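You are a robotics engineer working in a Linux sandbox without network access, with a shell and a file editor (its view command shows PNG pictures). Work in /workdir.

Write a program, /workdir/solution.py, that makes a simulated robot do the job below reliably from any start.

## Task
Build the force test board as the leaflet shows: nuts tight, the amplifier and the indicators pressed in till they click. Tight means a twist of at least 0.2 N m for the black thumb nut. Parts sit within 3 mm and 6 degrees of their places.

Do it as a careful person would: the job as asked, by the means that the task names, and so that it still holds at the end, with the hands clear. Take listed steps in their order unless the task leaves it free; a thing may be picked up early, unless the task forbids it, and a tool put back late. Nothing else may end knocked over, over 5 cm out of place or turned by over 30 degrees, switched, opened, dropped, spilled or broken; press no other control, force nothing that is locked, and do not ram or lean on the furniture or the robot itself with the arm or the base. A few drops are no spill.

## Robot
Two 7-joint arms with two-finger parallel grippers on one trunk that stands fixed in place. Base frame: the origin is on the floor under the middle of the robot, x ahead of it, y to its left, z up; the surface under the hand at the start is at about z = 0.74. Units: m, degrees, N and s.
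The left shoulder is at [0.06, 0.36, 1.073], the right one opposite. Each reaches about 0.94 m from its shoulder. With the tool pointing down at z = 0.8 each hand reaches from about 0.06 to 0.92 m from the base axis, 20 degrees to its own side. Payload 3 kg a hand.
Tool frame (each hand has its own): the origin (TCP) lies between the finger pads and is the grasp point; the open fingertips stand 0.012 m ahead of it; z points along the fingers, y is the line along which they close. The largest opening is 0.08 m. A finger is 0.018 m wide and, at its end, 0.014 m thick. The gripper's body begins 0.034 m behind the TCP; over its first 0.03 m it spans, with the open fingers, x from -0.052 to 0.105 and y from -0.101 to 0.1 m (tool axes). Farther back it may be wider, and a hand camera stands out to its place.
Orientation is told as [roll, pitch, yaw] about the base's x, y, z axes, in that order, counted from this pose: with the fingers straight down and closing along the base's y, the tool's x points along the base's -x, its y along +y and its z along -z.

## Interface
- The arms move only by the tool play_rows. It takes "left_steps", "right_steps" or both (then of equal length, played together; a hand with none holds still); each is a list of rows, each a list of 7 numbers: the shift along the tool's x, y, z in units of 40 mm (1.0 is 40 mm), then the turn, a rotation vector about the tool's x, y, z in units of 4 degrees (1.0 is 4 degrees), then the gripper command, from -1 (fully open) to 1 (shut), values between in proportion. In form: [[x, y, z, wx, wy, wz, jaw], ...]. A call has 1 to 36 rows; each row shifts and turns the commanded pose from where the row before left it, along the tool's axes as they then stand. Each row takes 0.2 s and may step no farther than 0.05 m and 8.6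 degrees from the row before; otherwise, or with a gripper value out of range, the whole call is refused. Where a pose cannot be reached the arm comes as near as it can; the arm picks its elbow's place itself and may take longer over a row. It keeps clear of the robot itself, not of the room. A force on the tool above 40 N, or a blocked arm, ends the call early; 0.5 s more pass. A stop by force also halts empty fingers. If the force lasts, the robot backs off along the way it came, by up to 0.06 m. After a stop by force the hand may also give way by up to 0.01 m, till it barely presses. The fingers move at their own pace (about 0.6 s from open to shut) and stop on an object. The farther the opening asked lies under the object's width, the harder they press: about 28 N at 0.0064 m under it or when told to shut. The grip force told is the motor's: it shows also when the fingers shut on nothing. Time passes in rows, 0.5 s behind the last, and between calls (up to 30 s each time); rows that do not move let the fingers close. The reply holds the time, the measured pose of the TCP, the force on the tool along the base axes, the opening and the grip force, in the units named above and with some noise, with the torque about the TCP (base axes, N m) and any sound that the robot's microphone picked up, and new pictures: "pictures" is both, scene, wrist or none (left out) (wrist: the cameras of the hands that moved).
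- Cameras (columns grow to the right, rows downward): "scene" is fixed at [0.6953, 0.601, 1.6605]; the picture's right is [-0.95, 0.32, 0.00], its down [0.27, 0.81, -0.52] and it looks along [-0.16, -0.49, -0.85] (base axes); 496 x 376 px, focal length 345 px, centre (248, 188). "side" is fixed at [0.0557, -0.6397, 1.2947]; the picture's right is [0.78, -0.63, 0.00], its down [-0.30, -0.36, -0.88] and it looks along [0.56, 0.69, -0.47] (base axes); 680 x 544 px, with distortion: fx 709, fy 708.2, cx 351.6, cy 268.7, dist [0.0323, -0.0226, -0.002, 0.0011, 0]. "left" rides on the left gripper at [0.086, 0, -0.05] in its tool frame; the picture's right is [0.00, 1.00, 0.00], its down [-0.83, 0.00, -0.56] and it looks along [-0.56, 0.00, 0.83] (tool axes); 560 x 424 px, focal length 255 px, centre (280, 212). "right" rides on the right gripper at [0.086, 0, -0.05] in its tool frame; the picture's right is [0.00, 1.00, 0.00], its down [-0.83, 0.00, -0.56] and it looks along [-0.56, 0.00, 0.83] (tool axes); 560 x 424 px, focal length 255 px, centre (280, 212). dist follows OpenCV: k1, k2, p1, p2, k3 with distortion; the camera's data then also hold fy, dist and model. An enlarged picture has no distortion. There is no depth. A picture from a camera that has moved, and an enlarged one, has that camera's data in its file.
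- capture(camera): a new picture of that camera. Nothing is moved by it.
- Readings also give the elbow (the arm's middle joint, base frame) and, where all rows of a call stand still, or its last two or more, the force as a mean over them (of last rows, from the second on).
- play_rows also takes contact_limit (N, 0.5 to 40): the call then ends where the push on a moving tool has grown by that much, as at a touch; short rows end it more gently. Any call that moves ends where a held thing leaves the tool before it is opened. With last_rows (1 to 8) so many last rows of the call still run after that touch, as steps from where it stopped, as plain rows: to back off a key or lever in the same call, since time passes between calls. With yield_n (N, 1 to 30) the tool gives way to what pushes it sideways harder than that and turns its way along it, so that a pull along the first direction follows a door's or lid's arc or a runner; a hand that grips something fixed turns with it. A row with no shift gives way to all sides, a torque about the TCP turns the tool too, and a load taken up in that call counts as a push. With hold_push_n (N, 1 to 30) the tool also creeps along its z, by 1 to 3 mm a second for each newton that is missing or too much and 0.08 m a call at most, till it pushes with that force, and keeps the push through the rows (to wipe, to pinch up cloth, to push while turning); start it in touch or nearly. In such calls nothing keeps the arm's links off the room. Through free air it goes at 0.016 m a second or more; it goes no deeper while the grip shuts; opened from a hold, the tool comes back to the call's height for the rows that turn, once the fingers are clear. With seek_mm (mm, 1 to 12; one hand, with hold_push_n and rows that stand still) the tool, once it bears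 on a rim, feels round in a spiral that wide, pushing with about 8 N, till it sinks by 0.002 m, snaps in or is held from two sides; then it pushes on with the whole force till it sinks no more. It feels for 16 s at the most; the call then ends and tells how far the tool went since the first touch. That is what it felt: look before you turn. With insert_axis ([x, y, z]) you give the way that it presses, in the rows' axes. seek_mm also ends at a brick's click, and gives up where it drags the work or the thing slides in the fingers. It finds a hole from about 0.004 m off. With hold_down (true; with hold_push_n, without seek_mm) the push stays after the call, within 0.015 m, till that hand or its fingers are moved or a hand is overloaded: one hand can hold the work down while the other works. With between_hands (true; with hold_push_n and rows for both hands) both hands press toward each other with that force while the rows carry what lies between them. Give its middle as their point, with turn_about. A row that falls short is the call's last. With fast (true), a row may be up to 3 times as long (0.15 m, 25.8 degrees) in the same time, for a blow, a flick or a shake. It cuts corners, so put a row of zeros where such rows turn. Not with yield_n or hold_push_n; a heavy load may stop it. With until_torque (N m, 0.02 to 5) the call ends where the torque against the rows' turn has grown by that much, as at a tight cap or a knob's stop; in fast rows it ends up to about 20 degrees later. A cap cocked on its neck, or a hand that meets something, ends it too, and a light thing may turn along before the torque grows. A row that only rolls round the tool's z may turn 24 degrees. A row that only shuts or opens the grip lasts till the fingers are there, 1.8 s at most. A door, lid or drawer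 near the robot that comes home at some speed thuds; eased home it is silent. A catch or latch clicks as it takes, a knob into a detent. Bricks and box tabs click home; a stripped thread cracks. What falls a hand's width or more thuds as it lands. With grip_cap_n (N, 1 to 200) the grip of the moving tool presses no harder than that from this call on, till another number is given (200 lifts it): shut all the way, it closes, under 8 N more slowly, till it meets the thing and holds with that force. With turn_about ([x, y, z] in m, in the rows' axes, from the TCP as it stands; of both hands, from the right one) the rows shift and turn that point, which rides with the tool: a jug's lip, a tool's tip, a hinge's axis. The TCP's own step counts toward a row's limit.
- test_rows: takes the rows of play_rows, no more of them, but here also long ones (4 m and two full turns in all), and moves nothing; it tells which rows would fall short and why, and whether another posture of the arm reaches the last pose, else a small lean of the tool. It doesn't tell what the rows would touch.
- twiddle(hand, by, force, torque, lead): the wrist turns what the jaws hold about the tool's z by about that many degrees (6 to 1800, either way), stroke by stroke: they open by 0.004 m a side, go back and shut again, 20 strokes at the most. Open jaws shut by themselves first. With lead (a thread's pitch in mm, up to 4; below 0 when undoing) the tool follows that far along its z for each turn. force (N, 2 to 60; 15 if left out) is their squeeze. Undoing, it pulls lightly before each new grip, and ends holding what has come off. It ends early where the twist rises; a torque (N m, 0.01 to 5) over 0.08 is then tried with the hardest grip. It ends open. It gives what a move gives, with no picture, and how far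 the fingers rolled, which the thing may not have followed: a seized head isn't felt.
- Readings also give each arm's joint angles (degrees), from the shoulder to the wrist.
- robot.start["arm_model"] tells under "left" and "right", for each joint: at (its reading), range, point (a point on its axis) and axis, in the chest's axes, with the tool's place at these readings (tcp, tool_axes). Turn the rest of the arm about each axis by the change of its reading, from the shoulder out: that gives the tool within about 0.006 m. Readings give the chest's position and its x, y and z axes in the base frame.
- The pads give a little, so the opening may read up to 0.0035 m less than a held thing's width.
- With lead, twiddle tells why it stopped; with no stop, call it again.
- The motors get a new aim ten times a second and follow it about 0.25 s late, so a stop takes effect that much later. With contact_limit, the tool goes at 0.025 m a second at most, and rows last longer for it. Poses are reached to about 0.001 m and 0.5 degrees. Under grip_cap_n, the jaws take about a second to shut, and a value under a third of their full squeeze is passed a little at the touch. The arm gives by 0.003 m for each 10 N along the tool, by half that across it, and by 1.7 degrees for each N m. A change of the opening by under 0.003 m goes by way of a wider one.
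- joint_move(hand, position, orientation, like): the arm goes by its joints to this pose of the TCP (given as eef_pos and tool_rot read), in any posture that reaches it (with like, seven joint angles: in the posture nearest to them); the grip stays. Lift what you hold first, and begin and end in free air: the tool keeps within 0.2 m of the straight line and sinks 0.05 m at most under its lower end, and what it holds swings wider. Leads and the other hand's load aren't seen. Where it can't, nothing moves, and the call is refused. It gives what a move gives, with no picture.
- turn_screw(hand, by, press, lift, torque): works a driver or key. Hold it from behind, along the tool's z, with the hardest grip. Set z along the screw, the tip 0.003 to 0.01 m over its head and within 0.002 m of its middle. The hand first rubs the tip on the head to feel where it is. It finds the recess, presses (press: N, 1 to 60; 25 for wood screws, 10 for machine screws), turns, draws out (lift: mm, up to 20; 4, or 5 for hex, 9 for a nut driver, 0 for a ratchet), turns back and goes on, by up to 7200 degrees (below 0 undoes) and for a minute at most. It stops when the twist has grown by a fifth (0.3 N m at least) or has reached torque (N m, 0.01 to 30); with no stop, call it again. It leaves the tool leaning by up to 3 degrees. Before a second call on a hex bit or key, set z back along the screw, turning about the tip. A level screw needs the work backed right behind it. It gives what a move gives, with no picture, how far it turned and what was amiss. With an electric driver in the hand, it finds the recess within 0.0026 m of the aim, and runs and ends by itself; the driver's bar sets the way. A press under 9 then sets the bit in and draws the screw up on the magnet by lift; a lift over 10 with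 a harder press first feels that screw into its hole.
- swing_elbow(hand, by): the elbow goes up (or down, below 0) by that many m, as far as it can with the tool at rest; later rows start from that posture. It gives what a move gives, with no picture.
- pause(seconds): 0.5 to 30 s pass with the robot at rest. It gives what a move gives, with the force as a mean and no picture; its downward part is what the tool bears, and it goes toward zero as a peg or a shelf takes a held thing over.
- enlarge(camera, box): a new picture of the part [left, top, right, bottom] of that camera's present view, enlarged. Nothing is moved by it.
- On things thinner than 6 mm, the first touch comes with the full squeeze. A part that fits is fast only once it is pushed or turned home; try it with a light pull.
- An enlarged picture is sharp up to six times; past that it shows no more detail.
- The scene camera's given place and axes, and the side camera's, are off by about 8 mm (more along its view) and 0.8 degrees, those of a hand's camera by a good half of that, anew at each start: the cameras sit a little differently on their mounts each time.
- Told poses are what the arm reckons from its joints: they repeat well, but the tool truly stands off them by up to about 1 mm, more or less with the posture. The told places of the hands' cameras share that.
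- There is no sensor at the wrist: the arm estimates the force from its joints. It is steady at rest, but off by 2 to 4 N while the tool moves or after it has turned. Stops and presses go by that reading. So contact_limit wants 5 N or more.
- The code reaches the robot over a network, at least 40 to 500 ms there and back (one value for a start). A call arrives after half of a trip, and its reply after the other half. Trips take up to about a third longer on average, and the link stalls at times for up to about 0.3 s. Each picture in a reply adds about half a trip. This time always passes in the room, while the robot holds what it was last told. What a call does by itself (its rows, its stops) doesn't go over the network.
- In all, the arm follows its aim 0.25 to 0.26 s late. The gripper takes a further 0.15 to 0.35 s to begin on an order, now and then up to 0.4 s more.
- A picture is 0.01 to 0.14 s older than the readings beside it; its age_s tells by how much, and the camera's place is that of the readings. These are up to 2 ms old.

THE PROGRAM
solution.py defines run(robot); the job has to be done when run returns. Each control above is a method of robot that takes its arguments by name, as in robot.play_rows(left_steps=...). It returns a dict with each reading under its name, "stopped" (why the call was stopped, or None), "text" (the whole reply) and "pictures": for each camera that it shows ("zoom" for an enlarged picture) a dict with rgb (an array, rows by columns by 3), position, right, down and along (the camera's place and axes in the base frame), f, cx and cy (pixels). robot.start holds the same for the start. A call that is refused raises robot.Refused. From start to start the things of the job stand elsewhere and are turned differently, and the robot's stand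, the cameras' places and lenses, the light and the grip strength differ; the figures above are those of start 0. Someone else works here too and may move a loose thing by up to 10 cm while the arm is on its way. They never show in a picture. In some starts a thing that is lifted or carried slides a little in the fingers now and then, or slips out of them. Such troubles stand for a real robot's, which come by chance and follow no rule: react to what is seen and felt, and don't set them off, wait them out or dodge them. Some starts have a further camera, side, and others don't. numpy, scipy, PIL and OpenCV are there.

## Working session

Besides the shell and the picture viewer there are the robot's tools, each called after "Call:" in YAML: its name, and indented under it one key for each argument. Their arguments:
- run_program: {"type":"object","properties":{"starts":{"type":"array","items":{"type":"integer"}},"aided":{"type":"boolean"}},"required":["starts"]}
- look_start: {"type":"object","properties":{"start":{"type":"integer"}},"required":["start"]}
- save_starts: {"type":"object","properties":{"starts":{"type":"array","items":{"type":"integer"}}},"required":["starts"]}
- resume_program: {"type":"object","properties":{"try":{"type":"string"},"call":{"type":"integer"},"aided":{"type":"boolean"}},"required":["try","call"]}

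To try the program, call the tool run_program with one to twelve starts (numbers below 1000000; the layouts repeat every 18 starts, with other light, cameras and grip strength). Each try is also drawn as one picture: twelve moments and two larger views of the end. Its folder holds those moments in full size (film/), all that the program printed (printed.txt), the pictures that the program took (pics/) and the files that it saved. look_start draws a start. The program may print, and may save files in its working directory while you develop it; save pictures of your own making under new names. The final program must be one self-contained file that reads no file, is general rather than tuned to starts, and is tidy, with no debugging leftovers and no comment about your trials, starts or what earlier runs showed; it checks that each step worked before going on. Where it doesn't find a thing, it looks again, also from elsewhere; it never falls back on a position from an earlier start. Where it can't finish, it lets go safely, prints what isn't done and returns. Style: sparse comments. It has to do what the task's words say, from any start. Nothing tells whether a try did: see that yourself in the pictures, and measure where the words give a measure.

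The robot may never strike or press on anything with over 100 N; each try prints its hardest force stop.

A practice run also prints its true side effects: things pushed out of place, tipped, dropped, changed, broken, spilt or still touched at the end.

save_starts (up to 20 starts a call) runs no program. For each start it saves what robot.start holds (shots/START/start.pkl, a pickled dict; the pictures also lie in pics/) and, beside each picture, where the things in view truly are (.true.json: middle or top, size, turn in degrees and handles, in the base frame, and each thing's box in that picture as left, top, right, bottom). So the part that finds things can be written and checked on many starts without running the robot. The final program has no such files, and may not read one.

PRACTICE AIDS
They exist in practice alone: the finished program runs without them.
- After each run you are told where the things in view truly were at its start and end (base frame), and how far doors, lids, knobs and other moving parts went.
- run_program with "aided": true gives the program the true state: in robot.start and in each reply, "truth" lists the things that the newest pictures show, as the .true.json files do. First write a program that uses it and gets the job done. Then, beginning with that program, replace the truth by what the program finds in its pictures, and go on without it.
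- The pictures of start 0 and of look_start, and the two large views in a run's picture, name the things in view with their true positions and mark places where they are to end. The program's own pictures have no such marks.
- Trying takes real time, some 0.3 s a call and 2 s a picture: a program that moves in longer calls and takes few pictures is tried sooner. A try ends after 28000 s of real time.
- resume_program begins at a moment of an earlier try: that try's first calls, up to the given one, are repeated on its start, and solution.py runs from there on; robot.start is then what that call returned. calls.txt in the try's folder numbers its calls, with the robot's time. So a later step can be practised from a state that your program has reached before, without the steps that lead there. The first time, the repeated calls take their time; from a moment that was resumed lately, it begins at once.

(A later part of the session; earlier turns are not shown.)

```bash
cd /workdir && n=$(grep -n "gave no click" runs/029_start98/log.txt | cut -d: -f1); sed -n "$((n-32)),$((n+2))p" runs/029_start98/log.txt | cut -c1-210; grep -n "DONE green" -B12 runs/029_start98/log.txt | cut -c1-180
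```

```text
 990.7  pick pic[132] s0.74 d[0.2 -0.3 -0.0] 0.4deg w12.8 g34 
 995.2  hand pic133 s0.67 moved [-0.3 -0.1 -0.3] 0.4deg
 995.2  board pic[133] s0.90 d[0.8 -0.5 -0.5] 0.1deg [0.3 -0.5 -0.9] -0.52
 995.2  lined [607.3 123.8 816.4] tilt41 yaw119 lift 5.5 i 1
1003.0  let go [607.5 124.0 819.5] w12.8 click False
1008.5  board pic[134] s0.90 d[0.3 0.0 0.0] 0.1deg [0.7 -0.5 -0.9] -0.58
1008.5  gauge red indicator 1 pic[134] s0.71 d[0.2 -0.2 1.4] 0.1deg h 1.4
1008.5  press
1013.1    > r [603.2 131.6 832.0] F [-1.4, -0.1, 1.5] w0.0 heard: snap | stopped in row 8 (right hand): TOUCH
1016.2  board pic[135] s0.85 d[-0.3 0.1 0.1] 0.1deg [0.4 -0.4 -0.8] -0.66
1016.2  gauge red indicator 1 pic[135] s0.71 d[0.1 0.1 0.0] 0.0deg h 0.0
1016.2 DONE red indicator 1 
1027.2 INSPECT red indicator ([-57.5 -20.9 -3.3] t90 h107 y-82) s0.80 -> red indicator ([-58.9 -12.8 0.6] t29 h147 y-33) s0.53 [136, 137] 
1027.2  plan right w14 pitch10 at [-0.2 -0.0 13.2] tilt21 yaw-4  to None strain 0.0 crowd 0.0
1045.5  pick pic[138] s0.60 d[-0.3 0.7 -0.0] 0.4deg w12.8 g34 
1048.4  hand pic139 s0.34 s0.52 moved [-0.8 -0.3 3.7] 0.1deg
1048.4  board pic[139] s0.93 d[0.3 -0.2 0.2] 0.0deg [0.7 -0.7 -0.6] -0.70
1048.4  lined [604.5 77.6 824.9] tilt10 yaw-16 lift 0.5 i 2
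1054.2    > r [605.0 77.7 830.3] F [0.5, 0.7, 2.1] w12.8 stopped in row 6 (right hand): TOUCH
1059.2    > r [608.2 75.3 822.0] F [-1.0, 0.8, 1.0] w12.6 the right tool went since the first touch: [0.0025, -0.0019, -0.0074] | stopped in row 4 (right hand): it sank and bears again, or is held from two side
1060.7  let go [608.0 75.6 822.1] w12.6 click False
1065.6  board pic[140] s0.90 d[0.0 -0.0 0.1] 0.0deg [0.7 -0.7 -0.4] -0.69
1065.6  gauge red indicator 2 pic[140] s0.67 d[-0.2 -0.5 2.5] 0.1deg h 2.5
1065.6  press
1078.3  board pic[141] s0.90 d[0.0 -0.0 0.0] 0.0deg [0.8 -0.7 -0.4] -0.70
1078.3  gauge red indicator 2 pic[141] s0.65 d[-0.3 -0.6 2.5] 0.1deg h 2.5
1078.3  press
1090.7  board pic[142] s0.90 d[-0.0 -0.2 -0.0] 0.0deg [0.7 -0.9 -0.4] -0.68
1090.7  gauge red indicator 2 pic[142] s0.68 d[-0.2 -0.7 2.4] 0.0deg h 2.4
1090.7  press
1103.0  board pic[143] s0.90 d[0.1 0.0 0.0] 0.0deg [0.8 -0.9 -0.4] -0.69
1103.0  gauge red indicator 2 pic[143] s0.66 d[-0.1 -0.4 1.2] 0.0deg h 1.2
1103.0 PRINT the red indicator sits flush after two hard presses, but gave no click
1103.0 DONE red indicator 2 
1108.9 INSPECT green indicator ([43.9 -438.4 -9.2] t0 h-173 y4) s0.87 -> amplifier ([41.7 -434.2 -1.1] t30 h-73 y5) s0.00 green indicator ([43.6 -438.2 -9.2] t0 h-155 y4) s0.89 [144, 145] 
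199-1108.9  plan right w14 pitch37 at [-4.8 -0.0 10.0] tilt37 yaw34  to None strain 0.0 crowd 1.2
200-1121.2  pick pic[146] s0.76 d[-0.6 -0.4 0.0] 0.0deg w12.6 g34 
201-1127.0  hand pic147 s0.73 moved [-0.2 -0.1 0.1] 0.1deg
202-1127.0  board pic[147] s0.78 d[-0.1 0.4 0.0] 0.0deg [0.7 -0.5 -0.4] -0.71
203-1127.0  lined [578.9 103.2 819.2] tilt37 yaw-91 lift 4.5 i 0
204-1134.7  let go [578.8 102.9 822.2] w12.6 click False
205-1141.0  board pic[148] s0.87 d[0.0 0.1 0.1] 0.0deg [0.7 -0.5 -0.4] -0.65
206-1141.0  gauge green indicator 0 pic[148] s0.63 d[0.0 0.0 1.5] 0.1deg h 1.5
207-1141.0  press
208-1145.6    > r [579.0 105.5 832.7] F [0.6, 0.1, 3.5] w0.0 heard: snap
209-1148.8  board pic[149] s0.88 d[-0.3 -0.1 -0.0] 0.0deg [0.4 -0.6 -0.4] -0.62
210-1148.8  gauge green indicator 0 pic[149] s0.67 d[-0.1 0.2 0.5] 0.1deg h 0.5
211:1148.8 DONE green indicator 0 
```

```bash
cd /workdir && ls && wc -l src/*.py && cat mk.sh && ls tries 2>/dev/null | tail -20
```

```text
__pycache__
dev
log.txt
mk.sh
pics
runs
shots
solution.py
src
src_013
src_016
src_021
src_024
src_029
start0
tmp
  352 src/a_core.py
  104 src/b_shapes.py
  168 src/c_fit.py
  168 src/d_world.py
  207 src/e_see.py
  218 src/f_plan.py
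  575 src/g_job.py
 1792 total
#!/bin/bash
# usage: mk.sh [extra dev file]  -> solution.py with the debug wrapper
cd /workdir; cat src/[a-z]_*.py dev/wrap.py "$@" > solution.py; python3 -m py_compile solution.py && python3 -m pyflakes solution.py 2>/dev/null | head
```

```bash
cd /workdir && cat src/a_*.py src/b_*.py
```

```text
"""Builds the force test board: finds the parts with the hand cameras and fits them in the leaflet's order."""
import itertools
from collections import namedtuple
from contextlib import suppress
from functools import cached_property, lru_cache

import cv2
import numpy as np
from scipy import ndimage, sparse
from scipy.optimize import least_squares
from scipy.spatial.transform import Rotation

MM = 0.001
EX, EY, UP = np.eye(3)
TOOL_DOWN = np.diag([-1.0, 1.0, -1.0])
FINGERTIP = 12 * MM
PICTURE_SIZE = np.array([560.0, 424.0])


class Trouble(Exception):
    """A step did not work out."""


# ---------------------------------------------------------------- geometry

def vec(*values):
    return np.array(values, float)


def norm(v):
    return np.linalg.norm(v, axis=-1)


def dot(a, b):
    return (a * b).sum(-1)


def unit(v):
    return v / np.maximum(norm(v), 1e-12)[..., None]


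def square_to(v, axis):
    """The direction nearest to v that is square to the axis."""
    return unit(v - dot(v, axis)[..., None] * axis)


def rotation(rotvec):
    return cv2.Rodrigues(np.asarray(rotvec, float))[0]


def turn(axis, degrees):
    return rotation(np.asarray(axis) * np.radians(degrees))


def angle(a, b):
    return np.degrees(np.arccos(np.clip(dot(unit(a), unit(b)), -1, 1)))


def angle_apart(a, b):
    return np.degrees(np.arccos(np.clip(((a * b).sum((-2, -1)) - 1) / 2, -1, 1)))


def swing(a, b):
    """The shortest rotation vector that takes direction a to direction b."""
    axis = np.cross(a, b)
    if norm(axis) < 1e-9:
        axis = np.cross(a, EX if abs(a[0]) < 0.9 else EY)
    return unit(axis) * np.radians(angle(a, b))


def spokes(count, shift=0.0):
    a = (np.arange(count) + shift) * 2 * np.pi / count
    return np.stack([np.cos(a), np.sin(a), 0 * a], 1)


def heading(v):
    return float(np.degrees(np.arctan2(v[1], v[0])))


def wrap(degrees, about=0.0):
    return (degrees - about + 180) % 360 - 180 + about


class Pose(namedtuple("Pose", "p R")):
    """A place and its axes, or an array of them."""

    @staticmethod
    def stack(poses):
        return Pose(np.array([q.p for q in poses]), np.array([q.R for q in poses]))

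    def take(self, index):
        return Pose(self.p[index], self.R[index])

    def __matmul__(self, other):
        return Pose(self.p + (self.R @ other.p[..., None])[..., 0], self.R @ other.R)

    def inverse(self):
        return Pose(-(self.p[..., None, :] @ self.R)[..., 0, :], self.R.swapaxes(-1, -2))

    def map(self, points):
        return (self.p if self.p.ndim == 1 else self.p[..., None, :]) + np.asarray(points) @ self.R.swapaxes(-1, -2)

    def shifted(self, by):
        return Pose(self.p + by, self.R)

    def at_height(self, z):
        return Pose(vec(self.p[0], self.p[1], z), self.R)

    @property
    def axis(self):
        return self.R[..., 2]


def at(x, y, z, R=np.eye(3)):
    return Pose(vec(x, y, z) * MM, R)


def tool_axes(yaw=0.0, pitch=0.0):
    return turn(UP, yaw) @ turn(EY, pitch) @ TOOL_DOWN


def lean_and_yaw(R):
    lean = swing(-UP, R[:, 2])
    return lean, heading(-(rotation(-lean) @ R)[:, 0])


# ---------------------------------------------------------------- pictures

CAMERA = Pose(vec(0.086, 0, -0.05), turn(EY, -34.19) @ turn(UP, 90))


def seat(mount):
    return CAMERA @ Pose(mount[:3], rotation(mount[3:]))


class View:
    """A hand camera's picture, taken with the tool at tcp; mount corrects its seat, and cast its colours."""

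    def __init__(self, picture, tcp, mount, cast):
        self.cast = cast
        shrink = 0.5 if picture["f"] > 800 else 1.0
        self.rgb = cv2.resize(np.uint8(picture["rgb"]), None, fx=shrink, fy=shrink, interpolation=cv2.INTER_AREA)
        self.f = float(picture["f"]) * shrink
        self.centre = vec(picture["cx"], picture["cy"]) * shrink - 0.5
        u, _, vt = np.linalg.svd(np.array([picture[k] for k in ("right", "down", "along")], float).T)
        self.tool = Pose(np.array(tcp, float), u @ vt @ CAMERA.R.T)
        self.hidden = np.zeros(self.rgb.shape[:2], bool)
        self.remount(mount)

    def remount(self, mount):
        self.eye = self.tool @ seat(mount)

    @cached_property
    def edges(self):
        return Edges(self.rgb)

    def project(self, points):
        local = (np.asarray(points) - self.eye.p) @ self.eye.R
        return self.centre + self.f * local[..., :2] / np.maximum(local[..., 2:], 1e-3)

    def rays(self, pixels):
        flat = (np.asarray(pixels, float) - self.centre) / self.f
        return unit(np.concatenate([flat, np.ones_like(flat[..., :1])], -1) @ self.eye.R.T)

    def on_level(self, pixels, z):
        rays = self.rays(pixels)
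        return self.eye.p + rays * (z - self.eye.p[2]) / np.minimum(rays[..., 2:], -1e-3)

    def scale(self, point):
        """Pixels to the metre at that point."""
        return self.f / max(float((point - self.eye.p) @ self.eye.axis), 1e-3)

    def inside(self, pixels, margin=0.0):
        size = np.array(self.rgb.shape[1::-1]) - 1
        return np.all((pixels >= margin) & (pixels <= size - margin), axis=-1)


# ---------------------------------------------------------------- arms

Posture = namedtuple("Posture", "stretch wrist limb roll bend spin")
LIMB = np.array(list(itertools.product(range(0, 141, 35), range(0, 81, 40)))) * MM
STROKE = 190
ROLLS = [at(0, 0, 0, turn(UP, degrees)) for degrees in np.linspace(0, STROKE, 9)]


class Arm:
    UPPER, FORE, FORE_SKEW, WRIST_OFFSET, HAND = 0.3266, 0.3928, np.radians(12.1), 0.088, 0.207

    def __init__(self, robot, side):
        self.robot, self.side = robot, side
        self.sign = 1 if side == "left" else -1
        chest = Pose(np.array(robot.start["chest position"], float), np.array(robot.start["chest axes"], float).T)
        self.shoulder = chest.map(robot.start["arm_model"][side]["point"][0])
        self.mount, self.cast = np.zeros(6), np.ones(3)
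        self.focal = robot.start["pictures"][side]["f"]
        self.jaw, self.parked, self.clicked, self.pops, self.balks = -1.0, False, False, 0, []
        self.easy_joints = list(robot.start[side + "_joint angles"])
        self.read(robot.start)
        self.aim = self.pose
        self.rest = Pose(self.shoulder + vec(0.3, self.sign * 0.14, 0.03), TOOL_DOWN)

    def read(self, reply):
        self.reply = reply
        turned = Rotation.from_euler("xyz", reply[self.side + "_tool_rot"], degrees=True).as_matrix()
        self.pose = Pose(np.array(reply[self.side + "_eef_pos"], float), turned @ TOOL_DOWN)
        self.width, self.squeeze = float(reply[self.side + "_width"]), float(reply[self.side + "_finger_force"])
        sounds = " ".join(line for line in reply.get("text", "").splitlines() if "heard:" in line)
        self.clicked |= "snap" in sounds
        self.pops += "pop" in sounds

    @property
    def holding(self):
        return self.jaw == 1 and self.width > 4 * MM

    def is_near(self, goal, slack=1.0):
        return norm(self.pose.p - goal.p) < 4 * MM * slack and angle_apart(self.pose.R, goal.R) < 3 * slack

    def azimuth(self, point):
        return heading(point - self.shoulder)

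    def posture(self, pose):
        """How the arm stands at that tool pose, elbow up; limb holds points in the middle of its wrist and forearm."""
        z = pose.axis
        fore = unit((pose.p - self.shoulder) * vec(1, 1, 0)) - 0.3 * UP
        for _ in range(4):
            out = square_to(fore, z)
            wrist = pose.p - self.HAND * z - self.WRIST_OFFSET * out
            length, along = norm(wrist - self.shoulder), unit(wrist - self.shoulder)
            above = square_to(UP, along)
            d = np.minimum(length, self.UPPER + self.FORE)[..., None]
            dip = np.arccos(np.clip((d * d + self.FORE ** 2 - self.UPPER ** 2) / (2 * d * self.FORE), -1, 1))
            fore = along * np.cos(dip + self.FORE_SKEW) - above * np.sin(dip + self.FORE_SKEW)
        spin = np.degrees(np.arctan2(dot(out, pose.R[..., 1]), -dot(out, pose.R[..., 0])))
        hinge = unit(np.cross(fore, z))
        limb = wrist[..., None, :] - LIMB @ np.stack([fore, self.sign * hinge], -2)
        return Posture(length / (self.UPPER + self.FORE), wrist, limb, angle(hinge, np.cross(above, along)),
                       angle(fore, z), wrap(-self.sign * spin, -45))

    def strain(self, pose, terrain, limit=1.0):
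        """0 for a pose at ease, more where it has failed and toward the limits of arm and room, infinite past them."""
        q = self.posture(pose)
        apart = np.minimum(*(norm(place[..., :2] - self.rest.p[:2] * (1, -1)) for place in (pose.p, q.wrist)))
        near = np.stack([(q.stretch - 0.88) / 0.1, (0.45 - q.stretch) / 0.09, (q.roll - 60) / 40, (35 - q.bend) / 21,
                         (q.bend - 130) / 20, (np.abs(q.spin + 45) - 115) / 35, (0.35 - apart) / 0.08,
                         (0.105 - terrain.above(q.limb, 18).min(-1)) / 0.03])
        failures = sum((norm(pose.p - balk.p) < 0.06) & (angle_apart(pose.R, balk.R) < 22) for balk in self.balks)
        return np.where(near.max(0) < limit, (np.maximum(near, 0) ** 2).sum(0) + 2.0 * failures, np.inf)

    def travel_time(self, pose):
        spin = np.abs(self.posture(pose).spin - self.posture(self.aim).spin)
        return np.maximum(norm(pose.p - self.aim.p) / 0.24, np.maximum(spin, angle_apart(pose.R, self.aim.R)) / 40)

    def between(self, a, b, step=0.048, turn_step=8.3):
        """Poses from a to b, turning the way that the last joint allows."""
        (lean_a, yaw_a), (lean_b, yaw_b) = lean_and_yaw(a.R), lean_and_yaw(b.R)
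        expected = (self.azimuth(b.p) - self.azimuth(a.p)
                    + self.sign * (self.posture(b).spin - self.posture(a).spin))
        twist = wrap(yaw_b - yaw_a, expected)
        sweep = np.hypot(twist, np.degrees(norm(lean_b - lean_a)))
        count = int(max(1, np.ceil(norm(b.p - a.p) / step), np.ceil(sweep / turn_step)))
        while True:
            poses = [Pose(a.p + t * (b.p - a.p),
                          rotation(lean_a + t * (lean_b - lean_a)) @ tool_axes(yaw_a + t * twist))
                     for t in np.linspace(0, 1, count + 1)]
            if all(angle_apart(u.R, v.R) < 8.5 for u, v in zip(poses, poses[1:])):
                return poses[1:]
            count += 1

    def play(self, poses, shut=0, **options):
        """Plays poses as rows, so many of them first with the fingers shut; False if the arm was stopped on the way."""
        for first in range(0, len(poses), 36):
            chunk, rows = poses[first:first + 36], []
            for k, (last, pose) in enumerate(zip([self.aim] + chunk, chunk), first):
                change = last.inverse() @ pose
                spin = Rotation.from_matrix(change.R).as_rotvec(degrees=True)
                rows.append([float(v) for v in (*change.p / 0.04, *spin / 4, 1 if k < shut else self.jaw)])
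            self.read(self.robot.play_rows(**{self.side + "_steps": rows}, **options))
            self.arrived(chunk[-1])
            if self.reply["stopped"]:
                return False
        return True

    def arrived(self, goal):
        """Keeps track of the commanded pose, which the arm follows only to within its dead band."""
        slip = self.pose.p - goal.p
        twist = Rotation.from_matrix(self.pose.R @ goal.R.T).as_rotvec()
        if self.reply["stopped"] or norm(slip) > 2 * MM or norm(twist) > np.radians(1.2):
            self.aim = self.pose
        else:
            self.aim = Pose(goal.p + 0.2 * slip, rotation(0.2 * twist) @ goal.R)

    def move(self, *goals, step=0.048, **options):
        poses, last = [], self.aim
        for goal in goals:
            if norm(goal.p - last.p) > 1e-5 or angle_apart(goal.R, last.R) > 0.01:
                poses += self.between(last, goal, step) + [goal]
            last = goal
        return self.play(poses + [last], **options)

    def hold(self, rows=1, **options):
        self.play([self.aim] * rows, **options)

    def set_opening(self, width):
        self.jaw = float(np.clip(1 - width / 0.04, -1, 1))

    def grip(self, width):
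        self.set_opening(width)
        self.hold()

    def push(self, force, **options):
        down = [float(v) for v in -self.aim.R[2]]
        self.hold(4, hold_push_n=force, insert_axis=down, **options)
        self.aim = self.pose

    def rub(self, force, reach):
        """Rubs to and fro in three directions while the upright tool pushes down."""
        steps = (0.5, 1, 0.5, 0, -0.5, -1, -0.5, 0)
        self.play([self.aim.shifted(t * reach * way) for way in spokes(3) for t in steps], hold_push_n=force)
        self.aim = self.pose

    def stroke(self, base, high, low):
        """Shuts the fingers, rolls clockwise while sinking between those heights over base, opens and rolls back."""
        forth = [(base @ roll).shifted(height * UP) for roll, height in zip(ROLLS, np.linspace(high, low, len(ROLLS)))]
        back = [Pose(forth[-1].p, pose.R) for pose in forth[::-1]]
        return self.play(forth + back + back[-1:] * 2, shut=len(forth))

    def unwind(self):
        """Takes the arm up and aside, and there into the posture that it had at the start."""
        self.move(self.aim.at_height(self.rest.p[2]), Pose(self.rest.p, self.aim.R))
        if norm(self.pose.p - self.rest.p) < 0.1:
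            self.read(self.robot.joint_move(hand=self.side, position=self.rest.p.tolist(), orientation=[0.0] * 3,
                                            like=self.easy_joints))
            self.aim = self.pose

    def view(self, picture):
        return View(picture, self.pose.p, self.mount, self.cast)

    def look(self):
        return self.view(self.robot.capture(camera=self.side)["pictures"][self.side])

    def zoom(self, points, margin):
        """An enlarged picture that holds these points with that margin (m) round them."""
        eye = self.pose @ seat(self.mount)
        local = eye.inverse().map(np.reshape(points, (-1, 3)))
        depth = np.maximum(local[:, 2:], 0.02)
        pixels = PICTURE_SIZE / 2 + self.focal * local[:, :2] / depth
        pad = self.focal * margin * np.hypot(1, local[:, :2] / depth) / depth
        low, high = (pixels - pad).min(0), (pixels + pad).max(0)
        size = PICTURE_SIZE * np.clip(((high - low) / PICTURE_SIZE).max(), 1 / 6, 1)
        corner = np.clip((low + high - size) / 2, 0, PICTURE_SIZE - size)
        box = [float(v) for v in (*corner, *(corner + size))]
        return self.view(self.robot.enlarge(camera=self.side, box=box)["pictures"]["zoom"])


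# ---------------------------------------------------------------- shapes (given in mm)

def rim(radius, z, face, centre=(0, 0), hole=False, count=None):
    """A round edge of a flat face that looks up (1) or down (-1); with face 0, a line round a barrel."""
    out = spokes(count or int(12 + radius))
    flat = 0 * out + face * UP if face else out
    return out * radius + vec(*centre, z), np.cross(UP, out), flat, flat if hole else out


def barrel(radius, heights, centre=(0, 0), count=20):
    points = np.concatenate([spokes(count) * radius + vec(*centre, z) for z in heights])
    before, after = (np.tile(spokes(count, shift), (len(heights), 1)) for shift in (-0.5, 0.5))
    return points, 0 * points, before, after


def dome(radius, z, height, count=20):
    def ball(lift, shift):
        return np.concatenate([spokes(count, shift) * np.cos(a) + UP * np.sin(a)
                               for a in np.radians(np.arange(5) * 18 + 9 + lift)])
    size = vec(radius, radius, height)
    points = np.tile(ball(0, 0) * size + z * UP, (2, 1))
    return (points, 0 * points, unit(np.concatenate([ball(0, -0.5), ball(-9, 0)]) / size),
            unit(np.concatenate([ball(0, 0.5), ball(9, 0)]) / size))


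def block(half, z=0.0, spacing=5.0, top_only=False):
    rows = []
    for k, a, b in itertools.product(range(3), (-1, 1), (-1, 1)):
        along, u, v = np.roll(np.eye(3), -k, 0)
        if top_only and (a * u + b * v)[2] <= 0:
            continue
        count = max(1, int(2 * half[k] / spacing))
        for t in (np.arange(count) + 0.5) * 2 / count - 1:
            rows.append(((t * along + a * u + b * v) * half + z * UP, along, a * u, b * v))
    return tuple(np.array(column) for column in zip(*rows))


def strokes(face, *lines, count=6):
    """Straight edges that show from the side that face points to."""
    a, b = np.repeat(np.array(lines, float), count, 0).transpose(1, 0, 2)
    t = np.resize((np.arange(count) + 0.5) / count, len(a))[:, None]
    face = np.tile(face, (len(a), 1))
    return a + t * (b - a), unit(b - a), face, face


def washer(radius, half, bore):
    return (rim(radius, half, 1), rim(radius, -half, -1), barrel(radius, (-half / 2, half / 2)),
            rim(bore, half, 1, hole=True), rim(bore, -half, -1, hole=True))


class Shape:
    """Short pieces of a thing's edges, each between two faces; plates hide what lies behind them."""

    def __init__(self, *groups, plates=()):
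        points, self.along, self.before, self.after = (np.concatenate(column) for column in zip(*groups))
        self.points = points * MM
        self.smooth = ~self.along.any(1)
        self.bulge = unit(self.before + self.after) * self.smooth[:, None]
        self.plates = [(z * MM, vec(x, y) * MM, power) for z, x, y, power in plates]

    def visible(self, eyes):
        a, b = (eyes @ n.T > (n * self.points).sum(1) for n in (self.before, self.after))
        which, piece = np.nonzero(np.where(self.smooth, a != b, a | b))
        for z, half, power in self.plates:
            point = self.points[piece]
            sight = eyes[which] - point
            t = (z - point[:, 2]) / (sight[:, 2] + 1e-12)
            hit = (point[:, :2] + t[:, None] * sight[:, :2]) / half
            free = (t < 1e-4) | ((hit ** power).sum(1) > 1)
            which, piece = which[free], piece[free]
        return which, piece


STUDS = [(0, -95), (0, 95)]
LAMP_HOLES = [(-12, 0), (-12, 54), (12, 27), (12, -27), (-12, -54)]
PINS = [(0, -15), (0, 15)]

OPEN_PADS_SHAPE = Shape(*(strokes(unit(CAMERA.p), [(9, 41 * s, 9.9), (9, 51 * s, 9.9)],
                                  [(-8.4, 41 * s, -5.2), (-8.4, 47 * s, -5.2)], [(9, 42 * s, -5.2), (9, 48 * s, -5.2)],
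                                  [(9, 49.3 * s, -4), (9, 49.3 * s, 9)], [(-7.5, 48 * s, -5.2), (8, 48 * s, -5.2)])
                          for s in (-1, 1)))
PANEL_SHAPE = Shape(block((27.4, 119.9, 4), spacing=10),
                    *(rim(4.6, 4, 1, c, hole=True) for c in STUDS),
                    *(rim(4.05, 4, 1, c, hole=True) for c in LAMP_HOLES))
BASE_SHAPE = Shape(block((39.6, 124.7, 1), -1, spacing=10, top_only=True),
                   block((12, 26, 4), 4, spacing=4, top_only=True),
                   *(rim(3.6, 8, 1, c, hole=True, count=10) for c in PINS),
                   *(barrel(3.8, range(38, 60, 3), c) for c in STUDS))
DAMPER_SHAPE = Shape(*washer(18.9, 4.5, 4.5))
CELL_SHAPE = Shape(*washer(17, 7.5, 4.5), rim(17, 3.9, 0), rim(17, -3.9, 0))
SPACER_SHAPE = Shape(*washer(11.9, 4.1, 4.5))
NUT_SHAPE = Shape(rim(13.7, 6.65, 1), rim(13.7, -2.6, -1), barrel(13.7, (-0.5, 4.5)), rim(4.4, 6.65, 1, hole=True),
                  rim(9, -6.8, -1), barrel(9, [-5]), rim(4.4, -6.8, -1, hole=True), plates=[(-2.6, 13.7, 13.7, 2)])
LAMP_SHAPE = Shape(dome(6.9, 6.4, 5), barrel(6.9, (-2.5, -0.5, 1.5, 3.5, 5.4)), rim(6.9, -3.5, -1),
                   barrel(3.6, (-9, -7, -5)), rim(2.4, -11, -1, count=10), plates=[(-3.5, 6.9, 6.9, 2)])
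AMPLIFIER_SHAPE = Shape(block((14.4, 25.2, 8.75), 3.75, spacing=4),
                        *(barrel(2.8, (-10.5, -8.5, -6.5), c) for c in PINS),
                        *(rim(2.2, -12.5, -1, c, count=8) for c in PINS), plates=[(-5, 14.4, 25.2, 20)])
LEAFLET_SHAPE = Shape(strokes(-EX, [(0, -210, 4.5), (0, 210, 4.5)], *([(0, y, 4.5), (0, y, 120)] for y in (-210, 210)),
                              *([(0, -185, z), (0, -12, z)] for z in (19, 29.5, 69, 79)),
                              *([(0, y, 19), (0, y, 79)] for y in (-188, -8.5)), count=12),
                      *([a @ turn(EY, 90) for a in rim(9, 0, 1, (49.5, y))] for y in (-170.5, -31)))
```

```bash
cd /workdir && cat src/c_*.py src/d_*.py
```

```text
# ---------------------------------------------------------------- fitting shapes to the edges in pictures

class Edges:
    """The sharp edges of a picture, looked up by place and direction."""
    BINS = 8

    def __init__(self, rgb):
        r, g, b = cv2.split(np.log(rgb.astype(np.float32) + 40))
        xx = xy = yy = 0
        for channel, blur in (((r + g + b) / 3, 1.0), (0.8 * (r - g), 1.4), (0.6 * (b - (r + g) / 2), 1.4)):
            channel = cv2.GaussianBlur(channel, (0, 0), blur)
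            gx, gy = (cv2.Scharr(channel, cv2.CV_32F, *d, scale=1 / 32) for d in ((1, 0), (0, 1)))
            xx, xy, yy = xx + gx * gx, xy + gx * gy, yy + gy * gy
        size = np.sqrt((xx + yy) / 2 + np.hypot((xx - yy) / 2, xy))
        way = 0.5 * np.arctan2(2 * xy, xx - yy)
        floor = max(2.0 * float(np.median(size)), 0.006)
        size = np.maximum(size - 0.7 * cv2.GaussianBlur(size, (0, 0), 3), 0)
        gx, gy = (np.int16(np.minimum(size / floor, 300) * 100 * f(way)) for f in (np.cos, np.sin))
        found = cv2.Canny(gx, gy, 100, 180, L2gradient=True)
        _, labels, stats, _ = cv2.connectedComponentsWithStats(found)
        rows, columns = np.nonzero((found > 0) & (stats[:, cv2.CC_STAT_AREA] >= 8)[labels])
        way, peak = way[rows, columns], size[rows, columns]
        self.pixels = np.zeros((len(rows) + 1, 2))
        self.strength = np.append(np.minimum(1, peak / (2.5 * floor)), 0)
        if len(rows):
            pixels, across = np.stack([columns, rows], 1), np.stack([np.cos(way), np.sin(way)], 1)
            low, high = (ndimage.map_coordinates(size, (pixels + s * across).T[::-1], order=1) for s in (-1, 1))
            offset = np.clip(0.5 * (high - low) / np.maximum(2 * peak - low - high, 1e-6), -0.7, 0.7)
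            self.pixels[:-1] = pixels + offset[:, None] * across
        self.nearest = np.full((self.BINS, *size.shape), len(rows), np.min_scalar_type(len(rows)))
        for k in range(self.BINS):
            chosen = np.flatnonzero(np.cos(2 * (way - k * np.pi / self.BINS)) > 0.7)
            if len(chosen):
                blank = np.ones(size.shape, np.uint8)
                blank[rows[chosen], columns[chosen]] = 0
                _, label = cv2.distanceTransformWithLabels(blank, cv2.DIST_L2, 5, labelType=cv2.DIST_LABEL_PIXEL)
                self.nearest[k] = chosen[label - 1]

    def match(self, pixels, across):
        k = np.rint(np.arctan2(across[:, 1], across[:, 0]) * self.BINS / np.pi).astype(int) % self.BINS
        index = self.nearest[k, np.rint(pixels[:, 1]).astype(int), np.rint(pixels[:, 0]).astype(int)]
        return self.pixels[index], self.strength[index]


Matches = namedtuple("Matches", "which piece lever normal seen miss gap weight strength")


def matches(shape, view, p, R):
    """For each visible piece of the shape at each of the poses, the nearest like edge in the picture."""
    which, piece = shape.visible(np.einsum("nji,nj->ni", R, view.eye.p - p))
    to_eye = (view.eye.R.T @ R)[which]
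    lever = np.einsum("nij,nj->ni", to_eye, shape.points[piece])
    point = lever + ((p - view.eye.p) @ view.eye.R)[which]
    pixels = view.centre + view.f * point[:, :2] / np.maximum(point[:, 2:], 1e-3)
    keep = view.inside(pixels, 2)
    keep[keep] = ~view.hidden[tuple(pixels[keep].astype(int).T[::-1])]
    which, piece, to_eye, lever, point, pixels = (a[keep] for a in (which, piece, to_eye, lever, point, pixels))
    smooth, sight = shape.smooth[piece], unit(point)
    way = np.einsum("nij,nj->ni", to_eye, (shape.along + shape.bulge)[piece])
    normal = np.where(smooth[:, None], way - sight * (way * sight).sum(1, keepdims=True), np.cross(sight, way))
    weight = norm(normal)
    normal = unit(normal)
    seen, strength = view.edges.match(pixels, normal)
    gap = (seen - pixels) * point[:, 2:] / view.f
    return Matches(which, piece, lever, normal, seen, (gap * normal[:, :2]).sum(1),
                   np.maximum(np.hypot(*gap.T) - 0.7 * point[:, 2] / view.f, 0), weight, strength)


def stiffness(shift, spin, frame=np.eye(3)):
    """How firmly a fit keeps to its first pose, from the leeway (mm, degrees) along the frame's axes."""
    leeway = np.concatenate([np.broadcast_to(shift, 3) * MM, np.radians(np.broadcast_to(spin, 3))])
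    axes = np.kron(np.eye(2), frame)
    return axes @ np.diag(leeway ** -2.0) @ axes.T


Fit = namedtuple("Fit", "pose score support")


def fit(shape, views, poses, firm, reach=5.0, fine=0.35):
    """Pulls each first pose onto the edges that lie within reach (mm); gives the best fits first."""
    p, R = Pose.stack(poses)
    first_p, first_R = p, R
    widths = np.concatenate([np.geomspace(reach, fine, 9), [fine] * 4]) * MM
    for step, width in enumerate(widths):
        count = len(p)
        normal, pull = np.zeros((count, 6, 6)), np.zeros((count, 6))
        support, total = np.zeros(count), np.full(count, 3.0)
        for view in views:
            m = matches(shape, view, p, R)
            weight = m.weight * m.strength / (1 + (m.gap / width) ** 2) ** 2
            rows = np.hstack([m.normal @ view.eye.R.T, np.cross(m.lever, m.normal) @ view.eye.R.T])
            gather = sparse.csr_matrix((weight, (m.which, np.arange(len(weight)))), (count, len(weight)))
            normal += (gather @ (rows[:, :, None] * rows[:, None]).reshape(-1, 36)).reshape(-1, 6, 6)
            pull += gather @ (rows * m.miss[:, None])
            support += np.bincount(m.which, weight, count)
            total += np.bincount(m.which, m.weight, count)
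        strayed = np.hstack([p - first_p, Rotation.from_matrix(R @ first_R.transpose(0, 2, 1)).as_rotvec()])
        score = support / total
        if step == len(widths) - 1:
            return [Fit(Pose(p[k], R[k]), float(score[k]), float(support[k])) for k in np.argsort(-score)]
        noise = (2 * width) ** 2
        change = np.linalg.solve(normal / noise + firm + stiffness(width / MM * 2, 20),
                                 (pull / noise - strayed @ firm)[..., None])[..., 0]
        p, R = p + change[:, :3], Rotation.from_rotvec(change[:, 3:]).as_matrix() @ R
        if step >= 2:
            keep = np.argsort(-score)[:max(12, int(0.62 * count))]
            p, R, first_p, first_R = p[keep], R[keep], first_p[keep], first_R[keep]


# ---------------------------------------------------------------- finding the panel, truing a camera

def find_panel(view, top):
    """The panel, known by its pattern of seven holes, if it lies flat with its top near that height."""
    grey = cv2.GaussianBlur(np.log(view.rgb.mean(2, dtype=np.float32) + 20), (0, 0), 0.8)
    disc = cv2.getStructuringElement(cv2.MORPH_ELLIPSE, (19, 19))
    dark = cv2.morphologyEx(grey, cv2.MORPH_BLACKHAT, disc)
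    _, _, stats, centres = cv2.connectedComponentsWithStats(np.uint8(dark > 0.35))
    spots = view.on_level(centres[1:], top)
    sizes = np.sqrt(stats[1:, cv2.CC_STAT_AREA]) / [view.scale(spot) for spot in spots]
    spots = spots[(sizes > 3 * MM) & (sizes < 12 * MM)]
    pattern = np.array([(*hole, 0) for hole in STUDS + LAMP_HOLES]) * MM
    span = norm(pattern[1] - pattern[0])
    best = None
    for a, b in itertools.permutations(spots, 2):
        if abs(norm(b - a) / span - 1) < 0.06:
            pose = Pose((a + b) / 2, turn(UP, heading(b - a) - 90))
            misses = norm(pose.map(pattern * norm(b - a) / span)[:, None] - spots).min(1)
            if misses.max() < 3.5 * MM and (best is None or misses.sum() < best[0]):
                best = misses.sum(), pose.shifted((pose.p - view.eye.p) * (span / norm(b - a) - 1) - 4 * MM * UP)


def edge_pairs(shape, view, pose, spread):
    """The shape's points and the edge pixels that they fall on, if the view shows it near that pose."""
    tries = [pose.shifted(spread * MM * way) for way in (*spokes(6), UP, -UP, 0 * UP)]
    best = fit(shape, [view], tries, stiffness(3 * spread, spread / 3), reach=spread, fine=0.5)[0]
    m = matches(shape, view, best.pose.p[None], best.pose.R[None])
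    good = (m.gap < 0.8 * MM) & (m.strength > 0)
    if best.score < 0.5 or good.sum() < 40:
        return []
    return [(view, shape.points[m.piece[good]], m.seen[good], unit(m.normal[good, :2]))]


def calibrate(views, panel, own_view):
    """The camera's true seat on the hand and the panel's pose, from views of the panel and of the open fingers."""
    def panel_at(x):
        return Pose(panel.p + x[6:9], rotation(x[9] * UP) @ panel.R)

    def misses(x):
        rows = [0.1 * x[:6] / vec(*[5 * MM] * 3, *[0.01] * 3)]
        for view, points, seen, across in pairs:
            view.remount(x[:6])
            pose, trust = (view.tool, 4.0) if view is own_view else (panel_at(x), 1.0)
            rows.append(trust * ((view.project(pose.map(points)) - seen) * across).sum(1) / view.scale(pose.p) / MM)
        return np.concatenate(rows)

    pairs = [pair for view in views for pair in edge_pairs(PANEL_SHAPE, view, panel, 6)]
    if len(pairs) < 3:
        raise Trouble("the panel shows in too few views")
    x = least_squares(misses, np.zeros(10), loss="soft_l1", f_scale=0.5, x_scale=MM).x
    own_view.remount(x[:6])
    pairs += edge_pairs(OPEN_PADS_SHAPE, own_view, own_view.tool, 2)
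    x = least_squares(misses, x, loss="soft_l1", f_scale=0.5, x_scale=MM).x
    if np.percentile(np.abs(misses(x)), 85) > 1.8:
        raise Trouble("the views of the panel don't agree")
    return x[:6], panel_at(x)


# ---------------------------------------------------------------- the kit and the room round it

class Kind:
    """A kind of part; all in mm.

    The fingers hold it on its band of heights, across one of its widths (by the tool's yaw). Over the base its middle
    first meets the board at the height touch, may be let go at entry, and ends at seat, after so much thread.
    """

    def __init__(self, name, shape, tint, band, widths, places, touch, entry, seat, thread=0.0, turns=24, flips=False):
        self.name, self.shape, self.tint, self.band, self.widths = name, shape, tint, band, widths
        self.seats = [at(x, y, seat) for x, y in places]
        self.touch, self.entry, self.thread = (touch - seat) * MM, (entry - seat) * MM, thread * MM
        self.round, self.flips = turns > 2, flips
        self.radius, self.top = float(norm(shape.points).max()), float(shape.points[:, 2].max())
        spins = np.array([turn(EY, flip) @ turn(UP, 360 / turns * k)
                          for flip in (0, 180)[:1 + flips] for k in range(turns)])
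        self.likenesses = Pose(np.zeros((len(spins), 3)), spins)


AMPLIFIER = Kind("amplifier", AMPLIFIER_SHAPE, "green", (-4, 12), {90: 29.5, 0: 51.5}, [(0, 0)], 22, 19, 15.5, turns=2)
DAMPER = Kind("rubber damper", DAMPER_SHAPE, "black", (-4.5, 4.5), {0: 38}, STUDS, 67.5, 52, 6.5, flips=True)
CELL = Kind("load cell", CELL_SHAPE, "blue", (-7.5, 7.5), {0: 34}, STUDS, 70.5, 54, 19.5, flips=True)
SPACER = Kind("brass spacer", SPACER_SHAPE, "brass", (-4.1, 4.1), {0: 24}, STUDS, 67, 52, 32, flips=True)
PANEL = Kind("panel", PANEL_SHAPE, None, (-4, 4), {90: 55, -90: 55}, [(0, 0)], 66.5, 44, 40.5, turns=1)
NUT = Kind("thumb nut", NUT_SHAPE, "black", (-2.6, 6.6), {0: 27.4}, STUDS, 69.5, 61, 51.5, thread=7.5)
GREEN_LAMP = Kind("green indicator", LAMP_SHAPE, "green", (-3.5, 6), {0: 14}, LAMP_HOLES[:1], 55.5, 52.5, 48)
RED_LAMP = Kind("red indicator", LAMP_SHAPE, "red", (-3.5, 6), {0: 14}, LAMP_HOLES[1:], 55.5, 52.5, 48)
SMALL_KINDS = AMPLIFIER, DAMPER, CELL, SPACER, NUT, GREEN_LAMP, RED_LAMP


def tinted_like(kind):
    return [other for other in (*SMALL_KINDS, PANEL) if other.tint == kind.tint]


class Part(namedtuple("Part", "kind pose score")):
    @property
    def points(self):
        return self.pose.map(self.kind.shape.points)


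TABLE_LEVEL, TRAY_LEVEL = -20.5, -10.5
PANEL_REST = at(125, 0, 5.5)
LEAFLET_LEAN = turn(EY, 28.5)


def slab(x, y, half_x, half_y, top):
    return np.array([(x + a * half_x, y + b * half_y, top) for a in (-1, 1) for b in (-1, 1)]) * MM


def post(x, y, radius, top):
    return (spokes(12) * radius + vec(x, y, top)) * MM


TRAY_SOLIDS = [slab(45, 0, 130, 389, TRAY_LEVEL), slab(-10, -193.5, 12, 26, -2.5), slab(0, 0, 15, 133, 0),
               *(slab(0, y, 48, 10, 0) for y in (-100, 100)),
               *(slab(125, y, 27, 10, 1.5) for y in (-68, 68)),
               *(post(104.3, -174.4 - 42.6 * k, 10, -0.5) for k in range(5)),
               *(post(-10, y, 3, -5) for y in (-338, -273.5)),
               *(post(x, y, 3, -5) for x in (-5, 100.5) for y in (190, 265, 335))]
BASE_SOLIDS = [slab(0, 0, 40, 125, 1.5), slab(0, 0, 12, 26, 9.5), *(post(x, y, 4, 62.5) for x, y in STUDS)]
FENCE_SOLIDS = [slab(0, y, 450, 100, 230) for y in (-680, 680)]


def leaflet_solids(foot):
    steps = np.arange(0, 340, 3)
    return [foot.map(slab(x + 100, 0, 100, 211, z + 2))
            for x, z in zip(steps * LEAFLET_LEAN[0, 2], (steps + 3) * LEAFLET_LEAN[2, 2])]


def skin(x, y, z, spacing):
    """Points on the faces of the box with these ranges (mm)."""
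    axes = [np.linspace(*span, int(np.ceil(abs(span[1] - span[0]) / spacing)) + 1) for span in (x, y, z)]
    grid = np.stack(np.meshgrid(*axes, indexing="ij"), -1)
    outside = np.ones(grid.shape[:3], bool)
    outside[1:-1, 1:-1, 1:-1] = False
    return grid[outside] * MM


def finger_points(inner, outer):
    """The room that the fingers sweep between two openings."""
    a, b = inner / 2 / MM, outer / 2 / MM
    one = np.vstack([skin((-9, 9), (a, b + 14.5), (-5.5, 12), 6), skin((-10.5, 10.5), (a + 8, b + 26), (-34, -5.5), 8)])
    return np.vstack([one, one * vec(1, -1, 1)])


BODY_POINTS = np.vstack([skin((-15, 15), (-102, 102), (-40, -34), 14), skin((-20, 20), (-102, 102), (-51, -50), 14),
                         skin((-27, 27), (-102, 102), (-112, -66), 18), skin((-53, -30), (-32, 32), (-83, -45), 14),
                         skin((28, 80), (-6, 6), (-95, -76), 14),
                         skin((-12, 12), (-12, 12), (-12, 12), 12) @ turn(EY, -34).T + vec(93, 0, -66) * MM,
                         *((spokes(18) * 48 - z * UP) * MM for z in range(112, 260, 18))])


class Terrain:
    """The heights of things round the board, on a millimetre grid."""

    def __init__(self, corner, height):
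        self.corner, self.height, self.widened = corner, height, {}

    @staticmethod
    def table(board):
        return Terrain(board.p[:2] - vec(0.45, 0.7), np.full((900, 1400), board.p[2] + TABLE_LEVEL * MM, np.float32))

    def plus(self, solids):
        height = self.height.copy()
        for points in solids:
            cells = np.clip(np.rint((points[:, :2] - self.corner) / MM), 0, np.array(height.shape) - 1).astype(np.int32)
            (x0, y0), (x1, y1) = cells.min(0), cells.max(0) + 1
            cover = np.zeros((x1 - x0, y1 - y0), np.float32)
            cv2.fillConvexPoly(cover, cv2.convexHull(np.int32(cells[:, ::-1] - (y0, x0))), float(points[:, 2].max()))
            np.maximum(height[x0:x1, y0:y1], cover, out=height[x0:x1, y0:y1])
        return Terrain(self.corner, height)

    def shaved(self):
        """The same with less of a margin round things, most so round the tall ones, which are known least well."""
        low, tall = (cv2.erode(self.height, np.ones((size, size), np.uint8)) for size in (3, 5))
        return Terrain(self.corner, np.where(low > low.min() + 0.1, tall, low) - 0.6 * MM)

    def holds(self, place):
        """Whether that place lies in the part of the table that the hands work on."""
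        return bool(np.all(np.abs(place[:2] - self.corner - vec(0.47, 0.7)) < vec(0.32, 0.56)))

    def above(self, points, margin=0):
        """How far the points lie over the highest thing within that margin (mm) of them."""
        if margin not in self.widened:
            self.widened[margin] = cv2.dilate(self.height, np.ones((2 * margin + 1,) * 2, np.uint8))
        x, y = (np.clip(((points[..., k] - self.corner[k]) / MM + 0.5).astype(np.int32), 0, self.height.shape[k] - 1)
                for k in (0, 1))
        return points[..., 2] - self.widened[margin][x, y]

    def gaps(self, poses, points, *margins):
        """For each margin and pose, the least height of these points of the tool over the terrain."""
        gaps = np.empty((len(margins), len(poses.p)))
        for first in range(0, len(poses.p), 200):
            placed = poses.take(slice(first, first + 200)).map(points)
            gaps[:, first:first + 200] = [self.above(placed, margin).min(1) for margin in margins]
        return gaps

    def crowding(self, poses, fingers):
        """0 for a hand with room round it, more where it is tight, infinite where it would touch."""
        cost = np.full(len(poses.p), np.inf)
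        close, wide = self.gaps(poses, fingers, 2, 7) / MM
        free = np.flatnonzero(close > 1.8)
        body_close, body_wide = self.gaps(poses.take(free), BODY_POINTS, 7, 18) / MM
        tight = (0.6 * np.clip(3.5 - close[free], 0, 2) + 0.25 * np.clip(1.8 - wide[free], 0, 5)
                 + 0.2 * np.clip(10 - body_close, 0, 8) + 0.05 * np.clip(12 - body_wide, 0, 25))
        cost[free] = np.where(body_close > 3, tight, np.inf)
        return cost

    def airy(self, poses, points):
        """Whether the tool, with these points beside its body, keeps well away from everything."""
        return self.gaps(poses, np.vstack([points, BODY_POINTS]), 18)[0] > 15 * MM

    def rest(self, shape, pose):
        """That pose, lowered or raised till the shape rests on the terrain."""
        return pose.shifted(UP * (0.3 * MM - self.above(pose.map(shape.points)).min()))

    def in_sight(self, eye, points):
        """The share of these points that nothing hides from the eye."""
        lines = points[:, None] + np.arange(4 * MM, 0.12, 2 * MM)[:, None] * unit(eye - points)[:, None]
        return float(np.mean(self.above(lines).min(1) > 0))

    def first_hit(self, eye, ray, lift):
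        """Where a ray comes down to that height over the terrain."""
        points = eye + np.arange(0.05, 0.8, 2 * MM)[:, None] * ray
        return points[np.argmax(self.above(points) < lift)]
```

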